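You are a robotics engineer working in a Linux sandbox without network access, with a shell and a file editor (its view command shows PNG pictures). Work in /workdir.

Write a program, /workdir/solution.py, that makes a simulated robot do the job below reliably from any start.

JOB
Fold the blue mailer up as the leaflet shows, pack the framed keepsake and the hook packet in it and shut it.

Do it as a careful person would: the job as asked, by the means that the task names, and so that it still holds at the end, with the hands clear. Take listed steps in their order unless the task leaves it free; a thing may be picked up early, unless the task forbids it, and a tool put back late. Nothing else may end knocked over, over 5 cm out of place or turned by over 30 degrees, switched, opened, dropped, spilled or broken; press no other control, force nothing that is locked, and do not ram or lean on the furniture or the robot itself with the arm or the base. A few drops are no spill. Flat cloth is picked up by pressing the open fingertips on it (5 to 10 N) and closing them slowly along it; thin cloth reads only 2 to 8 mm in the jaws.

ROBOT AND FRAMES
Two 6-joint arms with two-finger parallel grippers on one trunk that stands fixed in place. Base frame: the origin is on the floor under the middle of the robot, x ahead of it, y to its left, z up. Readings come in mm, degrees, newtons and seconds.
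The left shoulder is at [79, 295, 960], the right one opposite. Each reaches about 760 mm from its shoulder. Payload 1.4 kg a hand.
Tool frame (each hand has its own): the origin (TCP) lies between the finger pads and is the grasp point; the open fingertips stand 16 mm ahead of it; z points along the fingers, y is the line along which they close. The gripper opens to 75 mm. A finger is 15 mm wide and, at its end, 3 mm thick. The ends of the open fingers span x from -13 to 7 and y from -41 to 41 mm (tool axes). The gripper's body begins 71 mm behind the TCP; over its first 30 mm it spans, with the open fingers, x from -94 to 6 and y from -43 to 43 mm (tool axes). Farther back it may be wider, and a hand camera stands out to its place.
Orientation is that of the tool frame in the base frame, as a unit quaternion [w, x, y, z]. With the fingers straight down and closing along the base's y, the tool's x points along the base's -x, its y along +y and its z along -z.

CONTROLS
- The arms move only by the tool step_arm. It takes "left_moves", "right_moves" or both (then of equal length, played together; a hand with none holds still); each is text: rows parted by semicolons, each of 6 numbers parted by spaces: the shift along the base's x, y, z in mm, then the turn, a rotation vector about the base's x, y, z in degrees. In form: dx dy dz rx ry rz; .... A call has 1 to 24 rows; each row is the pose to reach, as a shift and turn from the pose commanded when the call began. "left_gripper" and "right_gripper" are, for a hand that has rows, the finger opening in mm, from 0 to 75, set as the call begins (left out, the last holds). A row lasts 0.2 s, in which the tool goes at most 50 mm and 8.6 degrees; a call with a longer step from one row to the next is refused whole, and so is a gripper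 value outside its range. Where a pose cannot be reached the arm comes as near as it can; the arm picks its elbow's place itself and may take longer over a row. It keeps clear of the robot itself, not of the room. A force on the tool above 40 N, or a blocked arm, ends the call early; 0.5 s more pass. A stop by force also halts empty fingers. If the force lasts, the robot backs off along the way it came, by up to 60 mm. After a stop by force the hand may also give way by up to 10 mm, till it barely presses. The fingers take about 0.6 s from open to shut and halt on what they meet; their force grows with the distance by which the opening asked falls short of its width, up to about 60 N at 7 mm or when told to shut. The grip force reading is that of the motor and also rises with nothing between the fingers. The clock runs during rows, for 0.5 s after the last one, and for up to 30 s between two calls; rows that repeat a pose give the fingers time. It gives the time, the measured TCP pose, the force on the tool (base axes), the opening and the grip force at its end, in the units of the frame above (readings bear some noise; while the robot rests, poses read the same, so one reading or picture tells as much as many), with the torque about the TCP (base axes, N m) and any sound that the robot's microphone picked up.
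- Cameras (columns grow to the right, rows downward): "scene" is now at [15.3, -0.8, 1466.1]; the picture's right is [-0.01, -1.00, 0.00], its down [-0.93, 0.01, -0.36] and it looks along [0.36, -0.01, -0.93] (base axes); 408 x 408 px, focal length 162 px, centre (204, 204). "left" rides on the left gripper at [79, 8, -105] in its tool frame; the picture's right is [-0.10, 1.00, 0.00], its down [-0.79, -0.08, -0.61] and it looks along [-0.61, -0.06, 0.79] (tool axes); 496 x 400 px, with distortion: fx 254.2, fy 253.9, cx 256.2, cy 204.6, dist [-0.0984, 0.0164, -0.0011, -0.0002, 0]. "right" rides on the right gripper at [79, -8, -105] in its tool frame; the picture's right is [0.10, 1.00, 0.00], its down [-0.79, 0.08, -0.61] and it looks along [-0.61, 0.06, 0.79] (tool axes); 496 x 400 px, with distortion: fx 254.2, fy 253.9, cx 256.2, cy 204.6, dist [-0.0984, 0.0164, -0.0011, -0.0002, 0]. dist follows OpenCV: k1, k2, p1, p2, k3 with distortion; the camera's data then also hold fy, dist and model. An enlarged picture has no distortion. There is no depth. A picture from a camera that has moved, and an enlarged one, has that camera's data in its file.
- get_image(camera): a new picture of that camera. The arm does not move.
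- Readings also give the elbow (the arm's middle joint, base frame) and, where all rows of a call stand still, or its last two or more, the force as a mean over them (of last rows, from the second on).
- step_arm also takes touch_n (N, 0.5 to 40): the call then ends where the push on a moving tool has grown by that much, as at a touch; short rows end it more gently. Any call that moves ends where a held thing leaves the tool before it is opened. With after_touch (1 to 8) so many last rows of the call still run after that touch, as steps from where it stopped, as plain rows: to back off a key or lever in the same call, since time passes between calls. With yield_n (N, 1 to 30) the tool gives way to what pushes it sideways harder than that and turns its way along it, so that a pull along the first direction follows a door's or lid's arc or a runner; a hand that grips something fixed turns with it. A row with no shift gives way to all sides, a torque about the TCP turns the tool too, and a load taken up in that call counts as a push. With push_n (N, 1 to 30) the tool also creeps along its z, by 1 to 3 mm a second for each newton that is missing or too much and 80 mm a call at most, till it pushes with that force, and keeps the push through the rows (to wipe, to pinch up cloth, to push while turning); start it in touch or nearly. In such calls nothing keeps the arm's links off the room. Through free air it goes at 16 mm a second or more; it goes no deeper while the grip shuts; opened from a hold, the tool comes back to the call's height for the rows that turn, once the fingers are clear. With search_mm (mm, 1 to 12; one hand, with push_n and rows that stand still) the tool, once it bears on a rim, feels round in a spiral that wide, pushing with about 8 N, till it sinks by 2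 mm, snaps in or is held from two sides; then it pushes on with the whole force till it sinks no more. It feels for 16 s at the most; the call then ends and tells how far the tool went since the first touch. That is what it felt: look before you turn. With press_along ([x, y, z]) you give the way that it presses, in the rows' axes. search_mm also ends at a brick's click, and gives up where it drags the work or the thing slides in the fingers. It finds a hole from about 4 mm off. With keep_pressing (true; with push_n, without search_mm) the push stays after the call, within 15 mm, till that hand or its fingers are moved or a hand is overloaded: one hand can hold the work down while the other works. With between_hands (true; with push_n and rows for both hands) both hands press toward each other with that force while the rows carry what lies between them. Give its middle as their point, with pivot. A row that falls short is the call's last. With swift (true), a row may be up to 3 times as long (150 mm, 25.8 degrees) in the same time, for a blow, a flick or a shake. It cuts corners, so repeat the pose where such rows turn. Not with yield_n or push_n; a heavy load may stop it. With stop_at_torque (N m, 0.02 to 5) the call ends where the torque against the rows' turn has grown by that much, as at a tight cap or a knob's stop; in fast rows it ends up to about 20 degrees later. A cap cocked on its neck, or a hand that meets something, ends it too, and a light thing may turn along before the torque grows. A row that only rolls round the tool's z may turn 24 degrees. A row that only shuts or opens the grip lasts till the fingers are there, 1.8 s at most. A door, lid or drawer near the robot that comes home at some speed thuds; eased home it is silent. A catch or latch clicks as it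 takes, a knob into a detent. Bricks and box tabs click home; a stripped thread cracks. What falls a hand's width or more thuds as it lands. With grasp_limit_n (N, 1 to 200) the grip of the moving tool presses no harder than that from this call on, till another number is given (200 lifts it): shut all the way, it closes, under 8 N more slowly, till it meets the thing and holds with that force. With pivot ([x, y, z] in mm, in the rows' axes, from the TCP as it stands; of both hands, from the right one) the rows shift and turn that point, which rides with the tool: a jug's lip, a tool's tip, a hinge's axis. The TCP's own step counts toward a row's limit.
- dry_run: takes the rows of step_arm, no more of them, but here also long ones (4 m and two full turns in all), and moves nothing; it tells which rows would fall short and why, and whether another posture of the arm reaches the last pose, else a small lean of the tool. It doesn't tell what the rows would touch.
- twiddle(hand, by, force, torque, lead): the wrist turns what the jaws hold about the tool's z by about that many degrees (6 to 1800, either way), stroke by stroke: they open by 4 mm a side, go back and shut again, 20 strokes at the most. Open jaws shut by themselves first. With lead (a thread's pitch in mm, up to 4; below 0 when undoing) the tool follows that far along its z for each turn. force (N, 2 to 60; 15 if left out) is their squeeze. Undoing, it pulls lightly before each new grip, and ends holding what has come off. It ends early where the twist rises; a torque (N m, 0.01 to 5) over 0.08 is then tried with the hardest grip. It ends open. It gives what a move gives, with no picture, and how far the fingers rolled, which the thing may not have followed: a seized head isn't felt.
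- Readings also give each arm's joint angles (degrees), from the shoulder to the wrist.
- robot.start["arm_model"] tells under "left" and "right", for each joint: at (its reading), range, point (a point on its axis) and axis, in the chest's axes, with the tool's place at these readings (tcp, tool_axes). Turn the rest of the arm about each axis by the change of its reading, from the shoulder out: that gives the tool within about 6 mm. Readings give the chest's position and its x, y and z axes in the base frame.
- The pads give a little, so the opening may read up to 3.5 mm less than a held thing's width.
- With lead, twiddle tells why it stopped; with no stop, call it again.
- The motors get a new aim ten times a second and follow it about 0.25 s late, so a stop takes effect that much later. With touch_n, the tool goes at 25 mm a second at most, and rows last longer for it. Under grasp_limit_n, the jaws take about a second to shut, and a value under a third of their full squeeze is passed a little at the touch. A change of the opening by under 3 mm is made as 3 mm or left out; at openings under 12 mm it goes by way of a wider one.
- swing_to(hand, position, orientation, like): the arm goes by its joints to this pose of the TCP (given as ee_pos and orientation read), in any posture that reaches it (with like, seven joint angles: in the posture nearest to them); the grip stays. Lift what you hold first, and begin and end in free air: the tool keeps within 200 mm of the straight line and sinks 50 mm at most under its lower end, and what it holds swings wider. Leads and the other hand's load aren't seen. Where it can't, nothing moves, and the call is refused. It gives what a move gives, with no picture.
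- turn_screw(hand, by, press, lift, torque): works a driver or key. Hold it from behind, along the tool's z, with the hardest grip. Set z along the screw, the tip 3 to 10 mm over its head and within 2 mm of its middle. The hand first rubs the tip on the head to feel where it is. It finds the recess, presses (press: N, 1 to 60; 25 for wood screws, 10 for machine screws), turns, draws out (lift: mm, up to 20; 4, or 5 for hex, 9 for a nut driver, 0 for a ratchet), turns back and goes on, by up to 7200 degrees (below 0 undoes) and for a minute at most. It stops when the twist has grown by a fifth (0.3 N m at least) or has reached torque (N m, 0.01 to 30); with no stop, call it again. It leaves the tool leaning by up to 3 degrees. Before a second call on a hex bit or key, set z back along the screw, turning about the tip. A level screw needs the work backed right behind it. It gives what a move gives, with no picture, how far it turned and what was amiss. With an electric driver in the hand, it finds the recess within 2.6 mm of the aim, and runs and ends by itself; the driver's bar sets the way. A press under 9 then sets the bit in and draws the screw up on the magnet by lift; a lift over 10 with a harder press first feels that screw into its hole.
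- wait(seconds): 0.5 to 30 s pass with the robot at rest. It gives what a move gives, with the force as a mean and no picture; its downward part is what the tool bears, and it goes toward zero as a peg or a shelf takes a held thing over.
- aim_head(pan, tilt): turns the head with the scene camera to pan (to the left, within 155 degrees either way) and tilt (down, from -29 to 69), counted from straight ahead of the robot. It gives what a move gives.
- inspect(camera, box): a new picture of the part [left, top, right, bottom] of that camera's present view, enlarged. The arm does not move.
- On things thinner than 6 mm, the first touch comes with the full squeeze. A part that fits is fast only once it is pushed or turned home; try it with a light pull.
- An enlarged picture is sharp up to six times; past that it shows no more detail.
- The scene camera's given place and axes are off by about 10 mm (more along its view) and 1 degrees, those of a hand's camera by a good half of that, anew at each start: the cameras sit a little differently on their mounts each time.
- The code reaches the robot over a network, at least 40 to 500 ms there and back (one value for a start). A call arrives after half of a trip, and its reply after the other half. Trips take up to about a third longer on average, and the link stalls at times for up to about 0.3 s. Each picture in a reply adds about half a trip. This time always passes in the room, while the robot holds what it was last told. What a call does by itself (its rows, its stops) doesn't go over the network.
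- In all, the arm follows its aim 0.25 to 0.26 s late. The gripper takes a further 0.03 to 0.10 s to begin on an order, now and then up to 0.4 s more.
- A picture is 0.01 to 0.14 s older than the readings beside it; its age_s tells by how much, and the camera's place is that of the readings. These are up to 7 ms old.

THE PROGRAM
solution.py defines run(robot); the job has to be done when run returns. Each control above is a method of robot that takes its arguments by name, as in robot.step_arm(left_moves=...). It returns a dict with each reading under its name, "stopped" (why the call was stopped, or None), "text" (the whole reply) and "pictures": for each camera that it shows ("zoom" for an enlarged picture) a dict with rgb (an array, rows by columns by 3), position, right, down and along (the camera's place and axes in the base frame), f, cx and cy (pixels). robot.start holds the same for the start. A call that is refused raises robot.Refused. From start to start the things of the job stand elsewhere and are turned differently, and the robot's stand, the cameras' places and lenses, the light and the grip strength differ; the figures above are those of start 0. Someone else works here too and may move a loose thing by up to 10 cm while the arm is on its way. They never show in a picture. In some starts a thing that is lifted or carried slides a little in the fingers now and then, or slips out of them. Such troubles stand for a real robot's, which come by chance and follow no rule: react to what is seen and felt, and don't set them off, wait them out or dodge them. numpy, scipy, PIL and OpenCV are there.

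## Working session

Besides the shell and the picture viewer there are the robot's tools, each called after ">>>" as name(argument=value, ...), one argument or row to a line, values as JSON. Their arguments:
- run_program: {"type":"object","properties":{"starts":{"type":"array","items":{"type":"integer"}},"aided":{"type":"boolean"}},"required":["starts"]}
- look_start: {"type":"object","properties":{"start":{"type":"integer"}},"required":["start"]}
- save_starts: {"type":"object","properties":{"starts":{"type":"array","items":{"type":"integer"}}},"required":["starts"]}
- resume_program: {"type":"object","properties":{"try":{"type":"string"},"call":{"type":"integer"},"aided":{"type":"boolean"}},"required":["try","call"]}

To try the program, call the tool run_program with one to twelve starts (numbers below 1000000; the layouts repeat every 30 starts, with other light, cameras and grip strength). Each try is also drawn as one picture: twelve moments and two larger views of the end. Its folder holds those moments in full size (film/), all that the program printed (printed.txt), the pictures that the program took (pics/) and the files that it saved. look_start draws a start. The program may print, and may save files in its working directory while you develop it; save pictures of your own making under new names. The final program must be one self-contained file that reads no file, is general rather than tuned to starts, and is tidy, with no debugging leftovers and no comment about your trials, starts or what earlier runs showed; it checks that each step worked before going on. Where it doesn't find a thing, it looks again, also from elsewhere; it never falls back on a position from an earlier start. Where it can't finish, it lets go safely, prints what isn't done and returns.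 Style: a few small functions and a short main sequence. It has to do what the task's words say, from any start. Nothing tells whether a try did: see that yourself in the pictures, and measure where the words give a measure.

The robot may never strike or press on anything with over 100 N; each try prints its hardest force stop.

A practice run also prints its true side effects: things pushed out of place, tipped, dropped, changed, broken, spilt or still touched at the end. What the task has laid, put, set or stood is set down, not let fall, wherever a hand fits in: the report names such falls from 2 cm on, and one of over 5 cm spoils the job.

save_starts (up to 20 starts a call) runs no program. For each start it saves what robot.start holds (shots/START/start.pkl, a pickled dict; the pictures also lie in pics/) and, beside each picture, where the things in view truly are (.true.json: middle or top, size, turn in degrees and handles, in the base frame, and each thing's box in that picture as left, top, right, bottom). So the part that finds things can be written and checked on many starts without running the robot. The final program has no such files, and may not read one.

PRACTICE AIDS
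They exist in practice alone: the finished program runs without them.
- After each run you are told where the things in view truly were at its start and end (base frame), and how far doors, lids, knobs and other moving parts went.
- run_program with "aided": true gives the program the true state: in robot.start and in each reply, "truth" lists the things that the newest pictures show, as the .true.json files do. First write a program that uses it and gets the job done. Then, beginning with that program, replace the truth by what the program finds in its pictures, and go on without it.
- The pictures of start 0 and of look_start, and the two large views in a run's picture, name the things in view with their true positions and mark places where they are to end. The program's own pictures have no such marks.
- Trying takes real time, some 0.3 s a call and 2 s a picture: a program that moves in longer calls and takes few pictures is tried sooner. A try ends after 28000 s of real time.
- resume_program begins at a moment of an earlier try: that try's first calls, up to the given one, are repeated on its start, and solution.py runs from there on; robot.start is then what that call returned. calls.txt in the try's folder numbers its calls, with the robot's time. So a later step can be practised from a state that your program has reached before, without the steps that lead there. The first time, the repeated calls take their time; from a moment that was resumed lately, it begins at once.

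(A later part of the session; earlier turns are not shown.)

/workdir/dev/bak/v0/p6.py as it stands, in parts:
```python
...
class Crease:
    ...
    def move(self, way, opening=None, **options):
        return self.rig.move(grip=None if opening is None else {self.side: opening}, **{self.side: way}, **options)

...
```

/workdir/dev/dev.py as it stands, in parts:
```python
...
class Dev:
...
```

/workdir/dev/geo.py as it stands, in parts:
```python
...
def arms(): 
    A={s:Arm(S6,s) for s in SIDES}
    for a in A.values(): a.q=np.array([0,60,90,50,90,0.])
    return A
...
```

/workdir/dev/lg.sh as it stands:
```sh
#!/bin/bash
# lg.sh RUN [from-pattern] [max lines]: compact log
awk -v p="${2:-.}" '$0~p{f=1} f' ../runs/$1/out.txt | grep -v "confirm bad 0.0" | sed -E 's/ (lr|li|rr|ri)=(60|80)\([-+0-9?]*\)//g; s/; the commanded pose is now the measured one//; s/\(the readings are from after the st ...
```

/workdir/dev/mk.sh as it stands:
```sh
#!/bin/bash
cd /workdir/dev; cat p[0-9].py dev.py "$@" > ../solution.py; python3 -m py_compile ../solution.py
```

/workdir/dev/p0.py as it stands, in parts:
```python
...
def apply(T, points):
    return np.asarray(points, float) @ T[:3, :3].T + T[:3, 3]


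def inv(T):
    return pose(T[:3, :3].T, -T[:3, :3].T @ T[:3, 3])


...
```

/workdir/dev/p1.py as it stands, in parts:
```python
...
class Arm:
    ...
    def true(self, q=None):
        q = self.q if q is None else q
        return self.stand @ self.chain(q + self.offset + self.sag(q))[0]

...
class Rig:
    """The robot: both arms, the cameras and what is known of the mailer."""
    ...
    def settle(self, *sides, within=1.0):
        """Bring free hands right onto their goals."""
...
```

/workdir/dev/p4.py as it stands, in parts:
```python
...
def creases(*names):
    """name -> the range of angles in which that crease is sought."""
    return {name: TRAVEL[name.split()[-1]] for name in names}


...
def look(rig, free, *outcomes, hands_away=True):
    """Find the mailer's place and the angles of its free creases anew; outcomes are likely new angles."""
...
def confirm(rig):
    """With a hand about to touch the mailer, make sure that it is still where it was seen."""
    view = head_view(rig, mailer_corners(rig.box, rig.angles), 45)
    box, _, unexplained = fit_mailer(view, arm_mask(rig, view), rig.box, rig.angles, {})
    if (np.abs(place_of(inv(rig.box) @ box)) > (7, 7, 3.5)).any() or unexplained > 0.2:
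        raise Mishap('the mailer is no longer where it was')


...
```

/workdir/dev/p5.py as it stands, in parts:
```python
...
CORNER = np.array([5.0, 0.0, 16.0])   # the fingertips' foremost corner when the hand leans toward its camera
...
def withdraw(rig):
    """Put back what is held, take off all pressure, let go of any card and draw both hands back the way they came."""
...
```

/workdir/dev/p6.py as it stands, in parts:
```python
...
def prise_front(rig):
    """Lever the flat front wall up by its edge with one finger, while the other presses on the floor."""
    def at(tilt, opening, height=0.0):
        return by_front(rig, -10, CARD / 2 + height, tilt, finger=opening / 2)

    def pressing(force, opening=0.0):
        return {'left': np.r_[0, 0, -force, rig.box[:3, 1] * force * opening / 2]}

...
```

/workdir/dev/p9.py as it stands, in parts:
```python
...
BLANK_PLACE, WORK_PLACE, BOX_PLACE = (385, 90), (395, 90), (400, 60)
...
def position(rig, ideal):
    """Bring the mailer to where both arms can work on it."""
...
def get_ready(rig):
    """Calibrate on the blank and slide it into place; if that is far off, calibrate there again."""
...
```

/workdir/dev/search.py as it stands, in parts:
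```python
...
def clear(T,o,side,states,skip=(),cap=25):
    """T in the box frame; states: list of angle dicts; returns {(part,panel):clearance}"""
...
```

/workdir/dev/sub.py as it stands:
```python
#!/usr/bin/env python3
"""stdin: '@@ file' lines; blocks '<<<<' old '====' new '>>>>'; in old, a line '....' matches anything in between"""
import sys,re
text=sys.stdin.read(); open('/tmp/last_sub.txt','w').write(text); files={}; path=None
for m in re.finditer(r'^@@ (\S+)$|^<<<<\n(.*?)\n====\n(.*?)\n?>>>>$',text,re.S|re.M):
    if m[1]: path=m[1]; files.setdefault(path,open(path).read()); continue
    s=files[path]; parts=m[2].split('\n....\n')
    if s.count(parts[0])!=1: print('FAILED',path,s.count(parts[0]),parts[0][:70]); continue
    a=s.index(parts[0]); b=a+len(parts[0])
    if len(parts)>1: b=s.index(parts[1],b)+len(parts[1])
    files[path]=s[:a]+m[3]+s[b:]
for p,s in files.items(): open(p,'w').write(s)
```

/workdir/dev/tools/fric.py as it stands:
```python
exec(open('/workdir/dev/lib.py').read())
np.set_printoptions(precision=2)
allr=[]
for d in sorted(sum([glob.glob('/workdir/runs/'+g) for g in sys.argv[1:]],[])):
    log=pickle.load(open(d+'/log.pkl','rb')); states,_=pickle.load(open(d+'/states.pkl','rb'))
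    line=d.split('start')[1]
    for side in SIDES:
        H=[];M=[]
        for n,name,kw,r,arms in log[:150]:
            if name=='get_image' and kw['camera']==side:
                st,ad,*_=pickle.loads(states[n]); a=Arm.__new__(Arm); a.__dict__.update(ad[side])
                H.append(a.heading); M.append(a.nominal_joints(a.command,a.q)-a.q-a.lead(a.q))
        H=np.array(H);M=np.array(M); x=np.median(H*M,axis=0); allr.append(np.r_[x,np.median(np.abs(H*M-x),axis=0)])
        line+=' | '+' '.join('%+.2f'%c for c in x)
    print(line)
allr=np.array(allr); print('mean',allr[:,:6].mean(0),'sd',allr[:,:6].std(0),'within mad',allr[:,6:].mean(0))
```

>>> resume_program(
  try="054_start204",
  call=140,
  aided=true,
)

```text
start 204: the program ran to its end; ended at 361 s after 39 calls; force stops 0; side effects: none; picture: runs/058_start204/film.png
truly, at the start (base frame, mm): blue mailer middle [342.0, 151.0, 741.0], turned -90.0 degrees; framed keepsake middle [283.0, -235.0, 754.0], turned 120.0 degrees; blue mailer inside top [346.0, 151.0, 743.0], turned -90.0 degrees; hook packet middle [377.0, -189.0, 754.0], turned 111.0 degrees; blue mailer right inner wall middle [343.0, -50.0, 741.0], turned to 0.0 degrees (shut 90.0, open 0.0); blue mailer front wall middle [250.0, 151.0, 741.0], turned to 0.0 degrees (shut 90.0, open 0.0); goods board middle [323.0, -215.0, 743.0], turned 116.0 degrees; blue mailer right wall top middle [343.0, -17.0, 741.0], turned to 0.0 degrees (shut 90.0, open 0.0); blue mailer right outer wall middle [343.0, 17.0, 741.0], turned to 0.0 degrees (shut 90.0, open 0.0); blue mailer right front ear middle [252.0, 23.0, 741.0], turned to -0.0 degrees (shut 90.0, open 0.0); blue mailer back wall middle [434.0, 152.0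, 741.0], turned to -0.0 degrees (shut 90.0, open 0.0); blue mailer left front ear middle [250.0, 278.0, 741.0], turned to -0.0 degrees (shut 90.0, open 0.0); blue mailer left outer wall middle [340.0, 285.0, 741.0], turned to 0.0 degrees (shut 90.0, open 0.0); blue mailer right back ear middle [433.0, 25.0, 741.0], turned to 0.0 degrees (shut 90.0, open 0.0); blue mailer left wall top middle [340.0, 319.0, 741.0], turned to 0.0 degrees (shut 90.0, open 0.0); blue mailer left back ear middle [431.0, 279.0, 741.0], turned to 0.0 degrees (shut 90.0, open 0.0)
truly, at the end (base frame, mm): blue mailer middle [411.0, 182.0, 742.0], turned -92.0 degrees; framed keepsake middle [283.0, -235.0, 754.0], turned 120.0 degrees; blue mailer inside top [415.0, 181.0, 743.0], turned -92.0 degrees; hook packet middle [377.0, -189.0, 754.0], turned 111.0 degrees; blue mailer left inner wall middle [419.0, 383.0, 742.0], turned to 0.0 degrees (shut 90.0, open 0.0); blue mailer left front ear middle [326.0, 313.0, 742.0], turned to 0.0 degrees (shut 90.0, open 0.0); blue mailer left wall top middle [418.0, 349.0, 742.0], turned to 0.1 degrees (shut 90.0, open 0.0); blue mailer left outer wall middle [416.0, 315.0, 742.0], turned to 0.1 degrees (shut 90.0, open 0.0); goods board middle [323.0, -215.0, 743.0], turned 116.0 degrees; blue mailer left back ear middle [507.0, 305.0, 742.0], turned to 0.0 degrees (shut 90.0, open 0.0); blue mailer front wall middle [319.0, 186.0, 742.0], turned to 0.1 degrees (shut 90.0, open 0.0); blue mailer left lid wing middle [599.0, 288.0, 742.0], turned to 0.0 degrees (shut 90.0, open 0.0); blue mailer back wall middle [503.0, 178.0, 742.0], turned to -0.0 degrees (shut 90.0, open 0.0)
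truly, parts that move: blue mailer right inner wall turns from 90 (shut) to 0 (open) degrees: 0 at the start, 0 to 0 on the way, -0 at the end; blue mailer front wall turns from 90 (shut) to 0 (open) degrees: 0 at the start, 0 to 14.7 on the way, 0.1 at the end; blue mailer right wall top turns from 90 (shut) to 0 (open) degrees: 0 at the start, 0 to 0.1 on the way, 0.1 at the end; blue mailer right outer wall turns from 90 (shut) to 0 (open) degrees: 0 at the start, 0 to 0.2 on the way, 0.1 at the end; blue mailer right front ear turns from 90 (shut) to 0 (open) degrees: -0 at the start, -0 to 0.1 on the way, 0.1 at the end; blue mailer back wall turns from 90 (shut) to 0 (open) degrees: -0 at the start, -0 to -0 on the way, -0 at the end; blue mailer left front ear turns from 90 (shut) to 0 (open) degrees: -0 at the start, -0 to -0 on the way, 0 at the end; blue mailer left outer wall turns from 90 (shut) to 0 (open) degrees: 0 at the start, 0 to 0.1 on the way, 0.1 at the end
```

```bash
cd /workdir/dev; ./lg.sh 058_start204
```

```text
142 o74.7 in [-50.7 10.7] out [-125.4 7.6] F [-0. 0. 3.] My 0.07 front 0.0 box [398. 183. -3.]
144 o74.7 in [-50.4 10.8] out [-125.1 7.7] F [4. 0. -2.] My 0.01 front 0.0 box [398. 183. -3.]
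145 o74.7 in [-50.3 11.3] out [-124.9 7.9] F [2. 1. -2.] My 0.03 front 0.0 box [398. 183. -3.]
146 o74.7 in [-52.2 10.4] out [-126.9 7.5] F [4. 0. -2.] My 0.04 front 0.0 box [398. 183. -3.]
148 o74.5 in [-58.2 0.3] out [-132.6 -1.4] F [-1. 2. 9.] My -0.14 front 0.0 box [398. 182. -3.]
149 o74.7 in [-61.1 -0.7] out [-135.8 -0.7] F [-1. -0. 14.] My -0.36 front 0.0 box [398. 182. -3.]
150 o60.5 in [-61.8 -1.5] out [-122.3 -1.4] F [-2. -2. 22.] My -0.62 front 0.1 box [397. 183. -3.]
151 o36.2 in [-60.6 0.1] out [-96.2 7.] F [-0. -1. 20.] My -0.29 front 0.0 box [396. 183. -3.]
152 o35.5 in [-59.6 2.7] out [-89.3 22.2] F [-6. 0. 6.] My -0.02 front 0.0 box [396. 183. -3.]
153 o48.2 in [-58.7 3.] out [-99.2 29.1] F [4. -0. 2.] My 0.07 front 0.0 box [396. 183. -3.]
154 o60.8 in [-59.2 3.1] out [-110.3 36.] F [4. 0. 2.] My -0.04 front 0.0 box [396. 183. -3.]
155 o73.6 in [-59. 3.4] out [-120.9 43.4] F [4. 0. 2.] My 0.02 front 0.0 box [396. 183. -3.]
156 o74.0 in [-44.4 15.4] out [-108.9 51.8] F [1. 0. -4.] My -0.08 front 0.0 box [398. 182. -3.]
157 o74.0 in [-48.3 121.7] out [-122.3 122.4] F [0. 2. -4.] My -0.05 front 0.0 box [398. 182. -3.]
#159 look bad 0.004 at [390 187 -2] moved [0.2 -0. -0.1] err [0.1 1. -0.1] | F=0(+0)
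#159 look bad 0.004 at [390 187 -2] moved [0.2 -0. -0.1] err [0.2 1. -0.1] | F=0(+0)
161 o74.0 in [-50.3 10.6] out [-124.2 7.5] F [-0. 1. 3.] My 0.11 front 0.0 box [398. 182. -3.]
163 o74.0 in [-51.5 10.4] out [-125.5 7.2] F [4. 0. -2.] My 0.05 front 0.0 box [398. 182. -3.]
164 o74.0 in [-52.5 10.2] out [-126.5 7.2] F [3. 1. -3.] My -0.02 front 0.0 box [398. 182. -3.]
165 o74.0 in [-52.4 10.3] out [-126.4 7.4] F [3. 0. -2.] My 0.06 front 0.0 box [398. 182. -3.]
167 o73.8 in [-56.7 0.6] out [-130.5 -1.3] F [-1. 1. 9.] My -0.13 front 0.0 box [398. 182. -3.]
168 o74.0 in [-59.7 -0.9] out [-133.7 -1.4] F [-3. -0. 16.] My -0.56 front 0.0 box [398. 182. -3.]
169 o61.6 in [-61.5 -1.8] out [-123.1 -1.9] F [-3. 1. 22.] My -0.68 front 0.7 box [398. 183. -3.]
170 o61.2 in [-58.5 -0.5] out [-118.2 12.7] F [-2. -1. 22.] My -0.8 front 14.7 box [398. 183. -3.]
171 o11.9 in [-57.8 0.8] out [-68.3 6.5] F [0. 0. 16.] My 0.01 front 0.1 box [395. 183. -3.]
172 o11.0 in [-58.4 3.9] out [-65.5 12.2] F [-14. 0. 10.] My -1.02 front 0.0 box [400. 182. -2.]
173 o32.6 in [-57.5 4.4] out [-79.4 28.6] F [7. -1. 3.] My 0.07 front 0.1 box [406. 182. -2.]
174 o53.3 in [-58.3 4.7] out [-94.3 44.] F [8. 0. 3.] My 0.02 front 0.1 box [409. 182. -2.]
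175 o73.8 in [-58.8 4.5] out [-108.6 59.] F [6. -0. 4.] My -0.02 front 0.1 box [411. 182. -2.]
176 o74.2 in [-57.9 14.2] out [-109.4 67.6] F [6. 0. -3.] My -0.05 front 0.1 box [411. 182. -2.]
177 o74.2 in [-60.4 121.7] out [-134.6 122.3] F [-2. -0. -2.] My -0.09 front 0.1 box [411. 182. -2.]
#179 look bad 0.007 at [402 187 -1] moved [12.6 -0.1 0.5] err [-0.1 0.6 -0.5] | F=0(+0)
#179 look bad 0.007 at [403 187 -1] moved [12.7 -0.2 0.5] err [-0. 0.6 -0.5] | F=0(+0)
real 81 s
```

```bash
cd /workdir/dev; python3 tools/fric.py '054*'; sed -n '/^def gather/,$p' p3.py | head -5; grep -n "^def \|^class " p3.py; sed -n '/^def park/,$p' p3.py
```

```text
180 | +0.11 -0.05 -0.19 -0.22 -0.08 -0.03 | -0.03 +0.02 -0.06 -0.04 +0.10 -0.17
181 | -0.12 +0.01 +0.06 -0.05 -0.07 +0.05 | +0.01 -0.04 +0.08 +0.01 +0.01 -0.12
182 | +0.07 -0.01 +0.07 -0.02 +0.08 -0.07 | -0.12 +0.00 +0.01 +0.03 +0.04 -0.12
183 | -0.12 -0.02 -0.05 -0.14 +0.07 -0.09 | -0.11 -0.04 +0.05 -0.17 +0.14 -0.24
185 | +0.05 +0.02 +0.03 -0.17 +0.16 -0.02 | +0.01 -0.16 -0.10 -0.17 +0.06 -0.11
188 | -0.00 +0.19 +0.05 -0.13 -0.06 -0.09 | -0.23 +0.03 -0.08 -0.27 +0.12 -0.05
192 | -0.13 +0.03 -0.06 -0.22 -0.07 +0.04 | -0.15 -0.03 +0.02 +0.03 +0.02 -0.02
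195 | +0.11 +0.13 -0.04 -0.12 +0.14 -0.10 | -0.04 -0.10 -0.24 -0.03 -0.05 -0.10
196 | -0.07 -0.06 +0.05 -0.17 +0.10 -0.03 | +0.01 -0.07 -0.15 -0.09 +0.22 -0.04
201 | -0.13 -0.03 +0.00 -0.06 +0.18 -0.10 | -0.18 +0.01 -0.17 +0.07 +0.20 -0.22
203 | +0.04 -0.07 -0.06 -0.01 +0.01 -0.19 | -0.12 -0.06 +0.07 -0.08 -0.17 -0.14
204 | -0.02 -0.12 -0.36 -0.15 -0.03 -0.05 | -0.17 -0.06 -0.05 +0.04 -0.02 -0.11
mean [-0.06 -0.02 -0.05 -0.09  0.04 -0.09] sd [0.09 0.07 0.11 0.09 0.1  0.07] within mad [0.14 0.17 0.29 0.27 0.18 0.11]
4:class View:
34:def on_plane(camera, rays, z):
41:def head_view(rig, points=None, margin=0):
55:def hand_view(rig, side):
64:def blue_mask(rgb):
70:def blank_edge(view):
95:def find_blank(rig):
109:def finger_points(views):
128:def park(rig, *sides):
133:def viewing_joints(arm, box, count=9):
154:def fit_calibration(rig, place, hand_views, scene_view):
192:def calibrate(rig):
def park(rig, *sides):
    """Swing arms out of the scene camera's way."""
    rig.swing(**{side: np.array([-40.0, 10, 105, 60, 90, -20]) for side in sides or SIDES})


def viewing_joints(arm, box, count=9):
    """Postures that show the blank to the hand's camera from well-spread directions, in a short order."""
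    found = []
    for q in np.random.default_rng(0).uniform([-10, 5, 30, -40, 50, -70], [65, 75, 135, 70, 130, 100], (5000, 6)):
        T = arm.true(q)
        camera, along = apply(inv(box) @ T, (79, 0, -105)), (inv(box) @ T)[:3, :3] @ (-0.61, 0, 0.79)
        if (820 < T[2, 3] < 910 and T[2, 2] < -0.5 and along[2] < -0.45 and 150 < camera[2] < 290
                and SIDES[arm.side] * T[1, 3] > -180 and T[0, 3] < 640):
            spot = camera - along * camera[2] / along[2]
            found.append((max(abs(spot[0] - 60) / 150, abs(spot[1]) / 170, 1), q))
    limit = sorted(aside for aside, _ in found)[4 * count]
    found = np.array([q for aside, q in found if aside <= limit])
    chosen = [found[0]]
    while len(chosen) < count:
        chosen.append(found[np.argmax(np.min([np.linalg.norm((found - q) * [2, 2, 1, 1, 1.5, 0.7], axis=1) for q in chosen], 0))])
    order = [arm.q]
    while chosen:
        order.append(chosen.pop(int(np.argmin([np.abs(q - order[-1]).max() for q in chosen]))))
    return order[1:]


def fit_calibration(rig, place, hand_views, scene_view):
    """Fit joint offsets, camera mounts and the blank's pose to the blank's outline.  Returns the share that fits."""
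    distance = outline_field()
    edges = {view: blank_edge(view) for view in [scene_view] + sum(hand_views.values(), [])}
    bent = {view: view.q + rig.arms[side].sag(view.q) for side, views in hand_views.items() for view in views}
    fingers = {side: finger_points(views) for side, views in hand_views.items()}
    arm_spread = [1.0, 2, 2, 2.5, 2.5, 2.5] + [6, 6, 9, 0.6, 0.6, 0.6] + [1.5, 1.5, 0.7, 0.4, 0.4]
    spread = np.array([30, 30, 3] + [10, 10, 20, 1, 1, 1] + arm_spread * 2)

    def unpack(x):
        for arm, part in zip(rig.arms.values(), x[9:].reshape(2, -1)):
            arm.offset, arm.mount = part[:6], nudge(part[6:12])
            arm.stand = pose(p=part[12:15]) @ about(arm.points[0], (*part[15:], 0), 1)
        rig.box, rig.head_fix = flat_pose(*(place + x[:3])), nudge(x[3:9])

    def misfit(view, camera):
        points, depth = on_plane(inv(rig.box) @ camera, edges[view], CARD)
        return distance(points) / depth * view.K[0, 0]

    def residuals(x):
        unpack(x)
        parts = [misfit(scene_view, scene_view.pose @ rig.head_fix)]
        for side, views in hand_views.items():
            arm = rig.arms[side]
            parts += [misfit(v, arm.stand @ arm.chain(bent[v] + arm.offset)[0] @ v.seat @ arm.mount) for v in views]
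            for ray, point in fingers[side]:
                seen = apply(inv(views[0].seat @ arm.mount), point)
                parts.append(np.tile(254 * (seen / seen[2] - ray)[:2], 25))
        return np.concatenate(parts + [np.tile(x / spread, 9)])

    x = np.zeros(len(spread))
    for scale in (20, 6, 2, 1):
        fit = least_squares(residuals, x, loss='cauchy', f_scale=scale, x_scale=spread, max_nfev=12)
        x = fit.x
    unpack(x)
    return np.mean(np.abs(fit.fun) < 2)


def calibrate(rig):
    """Find the blank and, with it as the pattern, learn where the hands and cameras truly are."""
    park(rig)
    rig.move(grip={'left': 75, 'right': 75}, grasp_limit_n=200)
    for pan, tilt in ((5, 62), (5, 62), (25, 55), (-20, 55), (5, 62)):
        rig.call('aim_head', pan=pan, tilt=tilt)
        rig.head_fix = np.eye(4)
        place = find_blank(rig)
        if place is None:
            continue
        box, views = flat_pose(*place), {}
        for side, arm in rig.arms.items():
            views[side] = []
            for q in viewing_joints(arm, box):
                rig.swing(**{side: q})
                rig.call('wait', seconds=0.5)
                views[side].append(hand_view(rig, side))
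            park(rig, side)
        scene, again = head_view(rig, mailer_corners(box, {}), 50), find_blank(rig)
        unmoved = again is not None and np.abs(np.subtract(again, place)).max() < 8
        if unmoved and fit_calibration(rig, np.array(place), views, scene) > 0.6:
            return
    raise GiveUp('finding the flat mailer')
```

```bash
cd /workdir/dev; ./sub.py <<'EOF'
@@ p6.py
<<<<
    rig.settle('left')
    confirm(rig)
    rig.move(left=at(-2.5, 75, -1), push=pressing(4), pace=4)
    rig.move(left=at(-2.5, 75), push=pressing(23, 20), rows=4)
====
    rig.settle('left', within=2)
    confirm(rig)
    rig.move(left=at(-2.5, 75, -3), pace=4)
    rig.move(left=at(-2.5, 75), push=pressing(23, 20), rows=4)
>>>>
EOF
cat > e44.py <<'EOF'
def main(robot):
    rig=Dev.rig=Rig(robot); get_ready(rig); position(rig,BLANK_PLACE)
    arm=rig.arms['left']; mv=Rig.move; out=[]
    def noted(self,*a,**kw):
        r=mv(self,*a,**kw); T=inv(rig.box)@arm.true(); o=arm.opening
        out.append('%d,%d o%d f%d'%(*np.round(apply(T,CORNER+(0,o/2,0))[::2]+(61.5,0)),round(o),round(Dev.true['front']))); return r
    Rig.move=noted
    for i in range(3):
        out.clear()
        try: prise_front(rig)
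        except Mishap: withdraw(rig)
        print('PR',Dev.n,' | '.join(out[-13:-6])); look(rig,creases('front'),{'front':25})
        if rig.angles['front']>13: break
EOF
./mk.sh e44.py
```

```text
(no output)
```

>>> run_program(
  starts=[204,156,160,177,181,154],
  aided=true,
)

```text
start 204: the program ran to its end; ended at 293 s after 135 calls; force stops 0; side effects: none; picture: runs/059_start204/film.png
truly, at the start (base frame, mm): blue mailer middle [342.0, 151.0, 741.0], turned -90.0 degrees; framed keepsake middle [283.0, -235.0, 754.0], turned 120.0 degrees; blue mailer inside top [346.0, 151.0, 743.0], turned -90.0 degrees; hook packet middle [377.0, -189.0, 754.0], turned 111.0 degrees; blue mailer right inner wall middle [343.0, -50.0, 741.0], turned to 0.0 degrees (shut 90.0, open 0.0); blue mailer front wall middle [250.0, 151.0, 741.0], turned to 0.0 degrees (shut 90.0, open 0.0); goods board middle [323.0, -215.0, 743.0], turned 116.0 degrees; blue mailer right wall top middle [343.0, -17.0, 741.0], turned to 0.0 degrees (shut 90.0, open 0.0); blue mailer right outer wall middle [343.0, 17.0, 741.0], turned to 0.0 degrees (shut 90.0, open 0.0); blue mailer right front ear middle [252.0, 23.0, 741.0], turned to -0.0 degrees (shut 90.0, open 0.0); blue mailer back wall middle [434.0, 152.0, 741.0], turned to -0.0 degrees (shut 90.0, open 0.0); blue mailer left front ear middle [250.0, 278.0, 741.0], turned to -0.0 degrees (shut 90.0, open 0.0); blue mailer left outer wall middle [340.0, 285.0, 741.0], turned to 0.0 degrees (shut 90.0, open 0.0); blue mailer right back ear middle [433.0, 25.0, 741.0], turned to 0.0 degrees (shut 90.0, open 0.0); blue mailer left wall top middle [340.0, 319.0, 741.0], turned to 0.0 degrees (shut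 90.0, open 0.0); blue mailer left back ear middle [431.0, 279.0, 741.0], turned to 0.0 degrees (shut 90.0, open 0.0)
truly, at the end (base frame, mm): blue mailer middle [391.0, 172.0, 742.0], turned -93.0 degrees; framed keepsake middle [283.0, -235.0, 754.0], turned 120.0 degrees; blue mailer inside top [395.0, 172.0, 743.0], turned -93.0 degrees; hook packet middle [377.0, -189.0, 754.0], turned 111.0 degrees; blue mailer left inner wall middle [401.0, 373.0, 742.0], turned to -0.0 degrees (shut 90.0, open 0.0); blue mailer left front ear middle [311.0, 303.0, 757.0], turned to 0.0 degrees (shut 90.0, open 0.0); blue mailer left wall top middle [399.0, 339.0, 742.0], turned to 0.1 degrees (shut 90.0, open 0.0); blue mailer left outer wall middle [397.0, 306.0, 742.0], turned to 0.4 degrees (shut 90.0, open 0.0); blue mailer left back ear middle [488.0, 295.0, 742.0], turned to 0.0 degrees (shut 90.0, open 0.0); goods board middle [323.0, -215.0, 743.0], turned 116.0 degrees; blue mailer front wall middle [304.0, 176.0, 758.0], turned to 32.7 degrees (shut 90.0, open 0.0); blue mailer left lid wing middle [580.0, 277.0, 742.0], turned to 0.0 degrees (shut 90.0, open 0.0); blue mailer back wall middle [483.0, 167.0, 742.0], turned to -0.0 degrees (shut 90.0, open 0.0)
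truly, parts that move: blue mailer right inner wall turns from 90 (shut) to 0 (open) degrees: 0 at the start, 0 to 0 on the way, -0 at the end; blue mailer front wall turns from 90 (shut) to 0 (open) degrees: 0 at the start, 0 to 61.8 on the way, 32.7 at the end; blue mailer right wall top turns from 90 (shut) to 0 (open) degrees: 0 at the start, 0 to 0.1 on the way, 0.1 at the end; blue mailer right outer wall turns from 90 (shut) to 0 (open) degrees: 0 at the start, 0 to 0.1 on the way, 0.1 at the end; blue mailer right front ear turns from 90 (shut) to 0 (open) degrees: -0 at the start, -0 to -0 on the way, 0 at the end; blue mailer back wall turns from 90 (shut) to 0 (open) degrees: -0 at the start, -0 to -0 on the way, -0 at the end; blue mailer left front ear turns from 90 (shut) to 0 (open) degrees: -0 at the start, -0 to -0 on the way, 0 at the end; blue mailer left outer wall turns from 90 (shut) to 0 (open) degrees: 0 at the start, 0 to 0.4 on the way, 0.4 at the end

start 156: the program ran to its end; ended at 248 s after 115 calls; force stops 0; side effects: none; picture: runs/059_start156/film.png
truly, at the start (base frame, mm): blue mailer middle [372.0, 51.0, 741.0], turned -91.0 degrees; framed keepsake middle [372.0, -333.0, 754.0], turned 138.0 degrees; blue mailer inside top [376.0, 51.0, 743.0], turned -91.0 degrees; hook packet middle [447.0, -260.0, 754.0], turned 129.0 degrees; blue mailer front wall middle [280.0, 52.0, 741.0], turned to 0.0 degrees (shut 90.0, open 0.0); blue mailer right front ear middle [280.0, -75.0, 741.0], turned to -0.0 degrees (shut 90.0, open 0.0); blue mailer left front ear middle [283.0, 179.0, 741.0], turned to -0.0 degrees (shut 90.0, open 0.0); blue mailer right outer wall middle [370.0, -83.0, 741.0],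 turned to 0.0 degrees (shut 90.0, open 0.0); blue mailer right inner wall middle [369.0, -150.0, 741.0], turned to 0.0 degrees (shut 90.0, open 0.0); goods board middle [404.0, -302.0, 743.0], turned 134.0 degrees; blue mailer right wall top middle [370.0, -117.0, 741.0], turned to 0.0 degrees (shut 90.0, open 0.0); blue mailer left outer wall middle [373.0, 185.0, 741.0], turned to 0.0 degrees (shut 90.0, open 0.0); blue mailer back wall middle [464.0, 50.0, 741.0], turned to -0.0 degrees (shut 90.0, open 0.0); blue mailer left wall top middle [374.0, 219.0, 741.0], turned to 0.0 degrees (shut 90.0, open 0.0); blue mailer right back ear middle [461.0, -78.0, 741.0], turned to 0.0 degrees (shut 90.0, open 0.0); blue mailer left back ear middle [464.0, 177.0, 741.0], turned to 0.0 degrees (shut 90.0, open 0.0)
truly, at the end (base frame, mm): blue mailer middle [391.0, 88.0, 742.0], turned -91.0 degrees; framed keepsake middle [372.0, -333.0, 754.0], turned 138.0 degrees; blue mailer inside top [395.0, 88.0, 743.0], turned -91.0 degrees; hook packet middle [447.0, -260.0, 754.0], turned 129.0 degrees; blue mailer left inner wall middle [393.0, 290.0, 742.0], turned to -0.0 degrees (shut 90.0, open 0.0); goods board middle [404.0, -302.0, 743.0], turned 134.0 degrees; blue mailer left wall top middle [392.0, 256.0, 742.0], turned to 0.1 degrees (shut 90.0, open 0.0); blue mailer left front ear middle [305.0, 217.0, 755.0], turned to 0.0 degrees (shut 90.0, open 0.0); blue mailer left outer wall middle [392.0, 222.0, 742.0], turned to 0.0 degrees (shut 90.0, open 0.0); blue mailer left back ear middle [483.0, 215.0, 742.0], turned to 0.0 degrees (shut 90.0, open 0.0); blue mailer front wall middle [303.0, 89.0, 756.0], turned to 28.3 degrees (shut 90.0, open 0.0); blue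 mailer right inner wall middle [389.0, -113.0, 742.0], turned to -0.0 degrees (shut 90.0, open 0.0)
truly, parts that move: blue mailer front wall turns from 90 (shut) to 0 (open) degrees: 0 at the start, 0 to 55.4 on the way, 28.3 at the end; blue mailer right front ear turns from 90 (shut) to 0 (open) degrees: -0 at the start, -0 to -0 on the way, 0 at the end; blue mailer left front ear turns from 90 (shut) to 0 (open) degrees: -0 at the start, -0 to -0 on the way, 0 at the end; blue mailer right outer wall turns from 90 (shut) to 0 (open) degrees: 0 at the start, 0 to 0 on the way, 0 at the end; blue mailer right inner wall turns from 90 (shut) to 0 (open) degrees: 0 at the start, 0 to 0 on the way, -0 at the end; blue mailer right wall top turns from 90 (shut) to 0 (open) degrees: 0 at the start, 0 to 0.1 on the way, 0.1 at the end; blue mailer left outer wall turns from 90 (shut) to 0 (open) degrees: 0 at the start, 0 to 0 on the way, 0 at the end; blue mailer back wall turns from 90 (shut) to 0 (open) degrees: -0 at the start, -0 to -0 on the way, -0 at the end

start 160: the program ran to its end; ended at 252 s after 113 calls; force stops 0; side effects: none; picture: runs/059_start160/film.png
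truly, at the start (base frame, mm): blue mailer middle [389.0, 60.0, 741.0], turned -93.0 degrees; framed keepsake middle [585.0, -194.0, 754.0], turned -82.0 degrees; blue mailer inside top [393.0, 60.0, 743.0], turned -93.0 degrees; hook packet middle [480.0, -201.0, 754.0], turned -91.0 degrees; blue mailer front wall middle [298.0, 66.0, 741.0], turned to 0.0 degrees (shut 90.0, open 0.0); blue mailer left front ear middle [306.0, 193.0, 741.0], turned to -0.0 degrees (shut 90.0, open 0.0); blue mailer left outer wall middle [397.0, 194.0, 741.0], turned to 0.0 degrees (shut 90.0, open 0.0); blue mailer left wall top middle [399.0, 228.0, 741.0], turned to 0.0 degrees (shut 90.0, open 0.0); blue mailer right front ear middle [291.0, -62.0, 741.0], turned to -0.0 degrees (shut 90.0, open 0.0); blue mailer back wall middle [481.0, 55.0, 741.0], turned to -0.0 degrees (shut 90.0, open 0.0); blue mailer left inner wall middle [401.0, 261.0, 741.0], turned to 0.0 degrees (shut 90.0, open 0.0); blue mailer right outer wall middle [381.0, -74.0, 741.0], turned to 0.0 degrees (shut 90.0, open 0.0); blue mailer left back ear middle [487.0, 182.0, 741.0], turned to 0.0 degrees (shut 90.0, open 0.0); blue mailer right wall top middle [379.0, -107.0, 741.0], turned to 0.0 degrees (shut 90.0, open 0.0); blue mailer right back ear middle [472.0, -72.0, 741.0], turned to 0.0 degrees (shut 90.0, open 0.0); blue mailer right inner wall middle [377.0, -141.0, 741.0], turned to 0.0 degrees (shut 90.0, open 0.0)
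truly, at the end (base frame, mm): blue mailer middle [393.0, 102.0, 742.0], turned -92.0 degrees; framed keepsake middle [585.0, -194.0, 754.0], turned -82.0 degrees; blue mailer inside top [397.0, 102.0, 743.0], turned -92.0 degrees; hook packet middle [480.0, -201.0, 754.0], turned -91.0 degrees; blue mailer left inner wall middle [399.0, 303.0, 742.0], turned to -0.0 degrees (shut 90.0, open 0.0); blue mailer left wall top middle [398.0, 270.0, 742.0], turned to 0.1 degrees (shut 90.0, open 0.0); blue mailer left front ear middle [310.0, 232.0, 756.0], turned to 0.0 degrees (shut 90.0, open 0.0); blue mailer left outer wall middle [397.0, 236.0, 742.0], turned to 0.2 degrees (shut 90.0, open 0.0); blue mailer left back ear middle [487.0, 227.0, 742.0], turned to 0.1 degrees (shut 90.0, open 0.0); blue mailer front wall middle [305.0, 105.0, 757.0], turned to 29.8 degrees (shut 90.0, open 0.0); goods board middle [540.0, -197.0, 743.0], turned -86.0 degrees
truly, parts that move: blue mailer front wall turns from 90 (shut) to 0 (open) degrees: 0 at the start, 0 to 57.4 on the way, 29.8 at the end; blue mailer left front ear turns from 90 (shut) to 0 (open) degrees: -0 at the start, -0 to -0 on the way, 0 at the end; blue mailer left outer wall turns from 90 (shut) to 0 (open) degrees: 0 at the start, 0 to 0.2 on the way, 0.2 at the end; blue mailer left wall top turns from 90 (shut) to 0 (open) degrees: 0 at the start, 0 to 0.2 on the way, 0.1 at the end; blue mailer right front ear turns from 90 (shut) to 0 (open) degrees: -0 at the start, -0 to -0 on the way, 0 at the end; blue mailer back wall turns from 90 (shut) to 0 (open) degrees: -0 at the start, -0 to -0 on the way, -0 at the end; blue mailer left inner wall turns from 90 (shut) to 0 (open) degrees: 0 at the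 start, 0 to 0 on the way, -0 at the end; blue mailer right outer wall turns from 90 (shut) to 0 (open) degrees: 0 at the start, 0 to 0.1 on the way, 0 at the end

start 177: the program ran to its end; ended at 221 s after 112 calls; force stops 0; side effects: none; picture: runs/059_start177/film.png
truly, at the start (base frame, mm): blue mailer middle [363.0, 114.0, 741.0], turned -93.0 degrees; framed keepsake middle [374.0, -257.0, 754.0], turned -57.0 degrees; blue mailer inside top [367.0, 113.0, 743.0], turned -93.0 degrees; hook packet middle [282.0, -308.0, 754.0], turned -66.0 degrees; blue mailer left inner wall middle [373.0, 314.0, 741.0], turned to 0.0 degrees (shut 90.0, open 0.0); blue mailer left wall top middle [372.0, 281.0, 741.0], turned to 0.0 degrees (shut 90.0, open 0.0); blue mailer right inner wall middle [353.0, -87.0, 741.0], turned to 0.0 degrees (shut 90.0, open 0.0); goods board middle [335.0, -279.0, 743.0], turned -61.0 degrees; blue mailer right wall top middle [355.0, -54.0, 741.0], turned to 0.0 degrees (shut 90.0, open 0.0); blue mailer left outer wall middle [370.0, 247.0, 741.0], turned to 0.0 degrees (shut 90.0, open 0.0); blue mailer right front ear middle [266.0, -9.0, 741.0], turned to -0.0 degrees (shut 90.0, open 0.0); blue mailer right outer wall middle [357.0, -20.0, 741.0], turned to 0.0 degrees (shut 90.0, open 0.0); blue mailer left front ear middle [279.0, 245.0, 741.0], turned to -0.0 degrees (shut 90.0, open 0.0); blue mailer left back ear middle [460.0, 236.0, 741.0], turned to 0.0 degrees (shut 90.0, open 0.0); blue mailer right back ear middle [447.0, -18.0, 741.0], turned to 0.0 degrees (shut 90.0, open 0.0); blue mailer left lid wing middle [552.0, 219.0, 741.0], turned to 0.0 degrees (shut 90.0, open 0.0)
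truly, at the end (base frame, mm): blue mailer middle [401.0, 123.0, 742.0], turned -93.0 degrees; framed keepsake middle [374.0, -257.0, 754.0], turned -57.0 degrees; blue mailer inside top [405.0, 122.0, 743.0], turned -93.0 degrees; hook packet middle [282.0, -308.0, 754.0], turned -66.0 degrees; blue mailer left inner wall middle [412.0, 323.0, 742.0], turned to -0.0 degrees (shut 90.0, open 0.0); goods board middle [335.0, -279.0, 743.0], turned -61.0 degrees; blue mailer left front ear middle [321.0, 254.0, 755.0], turned to 0.0 degrees (shut 90.0, open 0.0); blue mailer left wall top middle [410.0, 290.0, 742.0], turned to 0.1 degrees (shut 90.0, open 0.0); blue mailer left outer wall middle [408.0, 256.0, 742.0], turned to 0.1 degrees (shut 90.0, open 0.0); blue mailer left back ear middle [499.0, 245.0, 742.0], turned to 0.0 degrees (shut 90.0, open 0.0); blue mailer front wall middle [313.0, 127.0, 756.0], turned to 28.1 degrees (shut 90.0, open 0.0)
truly, parts that move: blue mailer left inner wall turns from 90 (shut) to 0 (open) degrees: 0 at the start, 0 to 0 on the way, -0 at the end; blue mailer left wall top turns from 90 (shut) to 0 (open) degrees: 0 at the start, 0 to 0.1 on the way, 0.1 at the end; blue mailer right inner wall turns from 90 (shut) to 0 (open) degrees: 0 at the start, 0 to 0 on the way, -0 at the end; blue mailer right wall top turns from 90 (shut) to 0 (open) degrees: 0 at the start, 0 to 0.1 on the way, 0.1 at the end; blue mailer left outer wall turns from 90 (shut) to 0 (open) degrees: 0 at the start, 0 to 0.1 on the way, 0.1 at the end; blue mailer right front ear turns from 90 (shut) to 0 (open) degrees: -0 at the start, -0 to -0 on the way, 0 at the end; blue mailer right outer wall turns from 90 (shut) to 0 (open) degrees: 0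 at the start, 0 to 0 on the way, 0 at the end; blue mailer left front ear turns from 90 (shut) to 0 (open) degrees: -0 at the start, -0 to -0 on the way, 0 at the end

start 181: the program ran to its end; ended at 292 s after 142 calls; force stops 0; side effects: none; picture: runs/059_start181/film.png
truly, at the start (base frame, mm): blue mailer middle [388.0, 97.0, 741.0], turned -56.0 degrees; framed keepsake middle [455.0, -242.0, 754.0], turned 16.0 degrees; blue mailer inside top [391.0, 99.0, 743.0], turned -56.0 degrees; hook packet middle [477.0, -344.0, 754.0], turned 7.0 degrees; blue mailer front wall middle [311.0, 46.0, 741.0], turned to 0.0 degrees (shut 90.0, open 0.0); blue mailer left front ear middle [242.0, 153.0, 741.0], turned to -0.0 degrees (shut 90.0, open 0.0); blue mailer left outer wall middle [314.0, 209.0, 741.0], turned to 0.0 degrees (shut 90.0, open 0.0); blue mailer left wall top middle [295.0, 237.0, 741.0], turned to 0.0 degrees (shut 90.0, open 0.0); blue mailer right front ear middle [383.0, -59.0, 741.0], turned to -0.0 degrees (shut 90.0, open 0.0); blue mailer left inner wall middle [276.0, 265.0, 741.0], turned to 0.0 degrees (shut 90.0, open 0.0); blue mailer back wall middle [465.0, 148.0, 741.0], turned to -0.0 degrees (shut 90.0, open 0.0); blue mailer left back ear middle [393.0, 253.0, 741.0], turned to 0.0 degrees (shut 90.0, open 0.0); blue mailer right outer wall middle [462.0, -14.0, 741.0], turned to 0.0 degrees (shut 90.0, open 0.0); blue mailer right wall top middle [481.0, -43.0, 741.0], turned to 0.0 degrees (shut 90.0, open 0.0); blue mailer right back ear middle [534.0, 41.0, 741.0], turned to 0.0 degrees (shut 90.0, open 0.0); blue mailer right inner wall middle [499.0, -70.0, 741.0], turned to 0.0 degrees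 (shut 90.0, open 0.0)
truly, at the end (base frame, mm): blue mailer middle [387.0, 99.0, 742.0], turned -84.0 degrees; framed keepsake middle [455.0, -242.0, 754.0], turned 16.0 degrees; blue mailer inside top [391.0, 100.0, 743.0], turned -84.0 degrees; hook packet middle [477.0, -344.0, 754.0], turned 7.0 degrees; blue mailer left inner wall middle [365.0, 299.0, 742.0], turned to -0.0 degrees (shut 90.0, open 0.0); blue mailer left wall top middle [369.0, 266.0, 742.0], turned to 0.2 degrees (shut 90.0, open 0.0); blue mailer left front ear middle [286.0, 216.0, 755.0], turned to 0.0 degrees (shut 90.0, open 0.0); blue mailer left outer wall middle [372.0, 233.0, 742.0], turned to 0.0 degrees (shut 90.0, open 0.0); goods board middle [464.0, -286.0, 743.0], turned 12.0 degrees; blue mailer left back ear middle [463.0, 236.0, 742.0], turned to 0.0 degrees (shut 90.0, open 0.0); blue mailer left lid wing middle [557.0, 233.0, 742.0], turned to 0.0 degrees (shut 90.0, open 0.0); blue mailer front wall middle [299.0, 90.0, 755.0], turned to 26.7 degrees (shut 90.0, open 0.0)
truly, parts that move: blue mailer front wall turns from 90 (shut) to 0 (open) degrees: 0 at the start, 0 to 53 on the way, 26.7 at the end; blue mailer left front ear turns from 90 (shut) to 0 (open) degrees: -0 at the start, -0 to -0 on the way, 0 at the end; blue mailer left outer wall turns from 90 (shut) to 0 (open) degrees: 0 at the start, 0 to 0 on the way, 0 at the end; blue mailer left wall top turns from 90 (shut) to 0 (open) degrees: 0 at the start, 0 to 0.2 on the way, 0.2 at the end; blue mailer right front ear turns from 90 (shut) to 0 (open) degrees: -0 at the start, -0 to -0 on the way, 0 at the end; blue mailer left inner wall turns from 90 (shut) to 0 (open) degrees: 0 at the start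, 0 to 0 on the way, -0 at the end; blue mailer back wall turns from 90 (shut) to 0 (open) degrees: -0 at the start, -0 to -0 on the way, -0 at the end; blue mailer left back ear turns from 90 (shut) to 0 (open) degrees: 0 at the start, 0 to 0 on the way, 0 at the end

start 154: the program ran to its end; ended at 258 s after 130 calls; force stops 0; side effects: none; picture: runs/059_start154/film.png
truly, at the start (base frame, mm): blue mailer middle [381.0, 49.0, 741.0], turned -83.0 degrees; framed keepsake middle [427.0, -342.0, 754.0], turned -140.0 degrees; blue mailer inside top [385.0, 49.0, 743.0], turned -83.0 degrees; hook packet middle [366.0, -256.0, 754.0], turned -149.0 degrees; blue mailer right inner wall middle [406.0, -151.0, 741.0], turned to 0.0 degrees (shut 90.0, open 0.0); goods board middle [401.0, -305.0, 743.0], turned -144.0 degrees; blue mailer right wall top middle [402.0, -118.0, 741.0], turned to 0.0 degrees (shut 90.0, open 0.0); blue mailer right front ear middle [307.0, -89.0, 741.0], turned to -0.0 degrees (shut 90.0, open 0.0); blue mailer right outer wall middle [398.0, -84.0, 741.0], turned to 0.0 degrees (shut 90.0, open 0.0); blue mailer left inner wall middle [356.0, 248.0, 741.0], turned to 0.0 degrees (shut 90.0, open 0.0); blue mailer left wall top middle [360.0, 215.0, 741.0], turned to 0.0 degrees (shut 90.0, open 0.0); blue mailer right back ear middle [487.0, -66.0, 741.0], turned to 0.0 degrees (shut 90.0, open 0.0); blue mailer left outer wall middle [364.0, 182.0, 741.0], turned to 0.0 degrees (shut 90.0, open 0.0); blue mailer left front ear middle [275.0, 164.0, 741.0], turned to -0.0 degrees (shut 90.0, open 0.0); blue mailer front wall middle [290.0, 37.0, 741.0], turned to 0.0 degrees (shut 90.0, open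 0.0); blue mailer left back ear middle [455.0, 186.0, 741.0], turned to 0.0 degrees (shut 90.0, open 0.0)
truly, at the end (base frame, mm): blue mailer middle [391.0, 86.0, 742.0], turned -88.0 degrees; framed keepsake middle [427.0, -342.0, 754.0], turned -140.0 degrees; blue mailer inside top [395.0, 86.0, 743.0], turned -88.0 degrees; hook packet middle [366.0, -256.0, 754.0], turned -149.0 degrees; goods board middle [401.0, -305.0, 743.0], turned -144.0 degrees; blue mailer left inner wall middle [383.0, 287.0, 742.0], turned to -0.0 degrees (shut 90.0, open 0.0); blue mailer left wall top middle [385.0, 254.0, 742.0], turned to 0.1 degrees (shut 90.0, open 0.0); blue mailer left front ear middle [295.0, 210.0, 744.0], turned to 0.0 degrees (shut 90.0, open 0.0); blue mailer left outer wall middle [386.0, 220.0, 742.0], turned to 0.0 degrees (shut 90.0, open 0.0); blue mailer left back ear middle [477.0, 216.0, 742.0], turned to 0.0 degrees (shut 90.0, open 0.0); blue mailer right inner wall middle [398.0, -115.0, 742.0], turned to -0.0 degrees (shut 90.0, open 0.0)
truly, parts that move: blue mailer right inner wall turns from 90 (shut) to 0 (open) degrees: 0 at the start, 0 to 0 on the way, -0 at the end; blue mailer right wall top turns from 90 (shut) to 0 (open) degrees: 0 at the start, 0 to 0.1 on the way, 0.1 at the end; blue mailer right front ear turns from 90 (shut) to 0 (open) degrees: -0 at the start, -0 to -0 on the way, 0 at the end; blue mailer right outer wall turns from 90 (shut) to 0 (open) degrees: 0 at the start, 0 to 0 on the way, 0 at the end; blue mailer left inner wall turns from 90 (shut) to 0 (open) degrees: 0 at the start, 0 to 0 on the way, -0 at the end; blue mailer left wall top turns from 90 (shut) to 0 (open) degrees: 0 at the start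, 0 to 0.1 on the way, 0.1 at the end; blue mailer right back ear turns from 90 (shut) to 0 (open) degrees: 0 at the start, 0 to 0 on the way, 0 at the end; blue mailer left outer wall turns from 90 (shut) to 0 (open) degrees: 0 at the start, 0 to 0 on the way, 0 at the end
```

```bash
cd /workdir/runs; grep -E "^PR|STOP" 059*/out.txt | sed 's/059_start//; s/.out.txt:PR//' | cut -c1-200
```

```text
154 94 7,9 o75 f0 | 10,10 o75 f0 | 10,4 o75 f0 | 8,1 o75 f0 | 3,-3 o69 f0 | 5,-1 o69 f14 | 8,2 o38 f0
154 111 9,11 o74 f0 | 10,4 o74 f0 | 7,1 o74 f0 | 3,-3 o70 f0 | 5,0 o69 f14 | 9,2 o34 f0
154 128 10,11 o74 f0 | 10,4 o74 f0 | 7,1 o74 f0 | 4,-3 o70 f0 | 5,-1 o70 f14 | 1,2 o0 f4
156 92 9,10 o75 f0 | 10,2 o75 f0 | 7,0 o75 f0 | 4,-2 o67 f0 | 3,-1 o65 f15 | 4,0 o33 f3
156 113 9,11 o74 f3 | 9,1 o74 f3 | 6,-1 o74 f3 | 2,-4 o66 f3 | 3,-1 o64 f17 | 0,0 o57 f37 | 2,-1 o57 f55
160 92 8,10 o75 f0 | 10,4 o75 f0 | 8,3 o75 f0 | 2,-1 o68 f0 | 3,0 o67 f15 | 0,3 o55 f10 | -3,2 o0 f10
160 111 9,10 o74 f10 | 10,4 o74 f10 | 7,2 o74 f10 | 3,-1 o68 f10 | 3,0 o66 f25 | 2,3 o57 f42 | 4,3 o57 f57
177 91 11,11 o75 f0 | 13,2 o75 f0 | 9,0 o75 f0 | 5,-1 o69 f1 | 6,0 o68 f15 | 8,1 o43 f6
177 110 11,11 o74 f6 | 10,2 o74 f6 | 7,0 o74 f6 | 4,-2 o69 f7 | 4,0 o67 f22 | 2,1 o57 f37 | 4,0 o57 f55
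181 102 9,11 o75 f0 | 10,5 o75 f0 | 4,1 o74 f0 | 3,-1 o69 f0 | 4,0 o69 f14 | 7,3 o34 f0
181 119 8,11 o74 f0 | 10,4 o74 f0 | 5,2 o74 f0 | 2,-2 o69 f0 | 3,0 o68 f15 | 6,3 o37 f0
181 140 11,10 o74 f0 | 9,4 o74 f0 | 6,2 o74 f0 | 2,-2 o69 f0 | 3,-1 o68 f14 | -1,3 o57 f35 | 1,2 o57 f53
204 93 12,11 o75 f0 | 10,11 o75 f0 | 9,1 o74 f0 | 5,0 o75 f0 | 3,-1 o67 f1 | 6,0 o66 f16 | 6,1 o34 f2
204 112 10,10 o74 f2 | 9,9 o74 f2 | 7,1 o74 f2 | 4,-1 o74 f2 | 2,-2 o66 f3 | 5,0 o65 f17 | 3,0 o43 f10
204 133 13,12 o73 f10 | 11,2 o73 f10 | 7,0 o74 f10 | 5,-1 o67 f11 | 7,0 o65 f26 | 3,1 o56 f43 | 5,0 o56 f62
```

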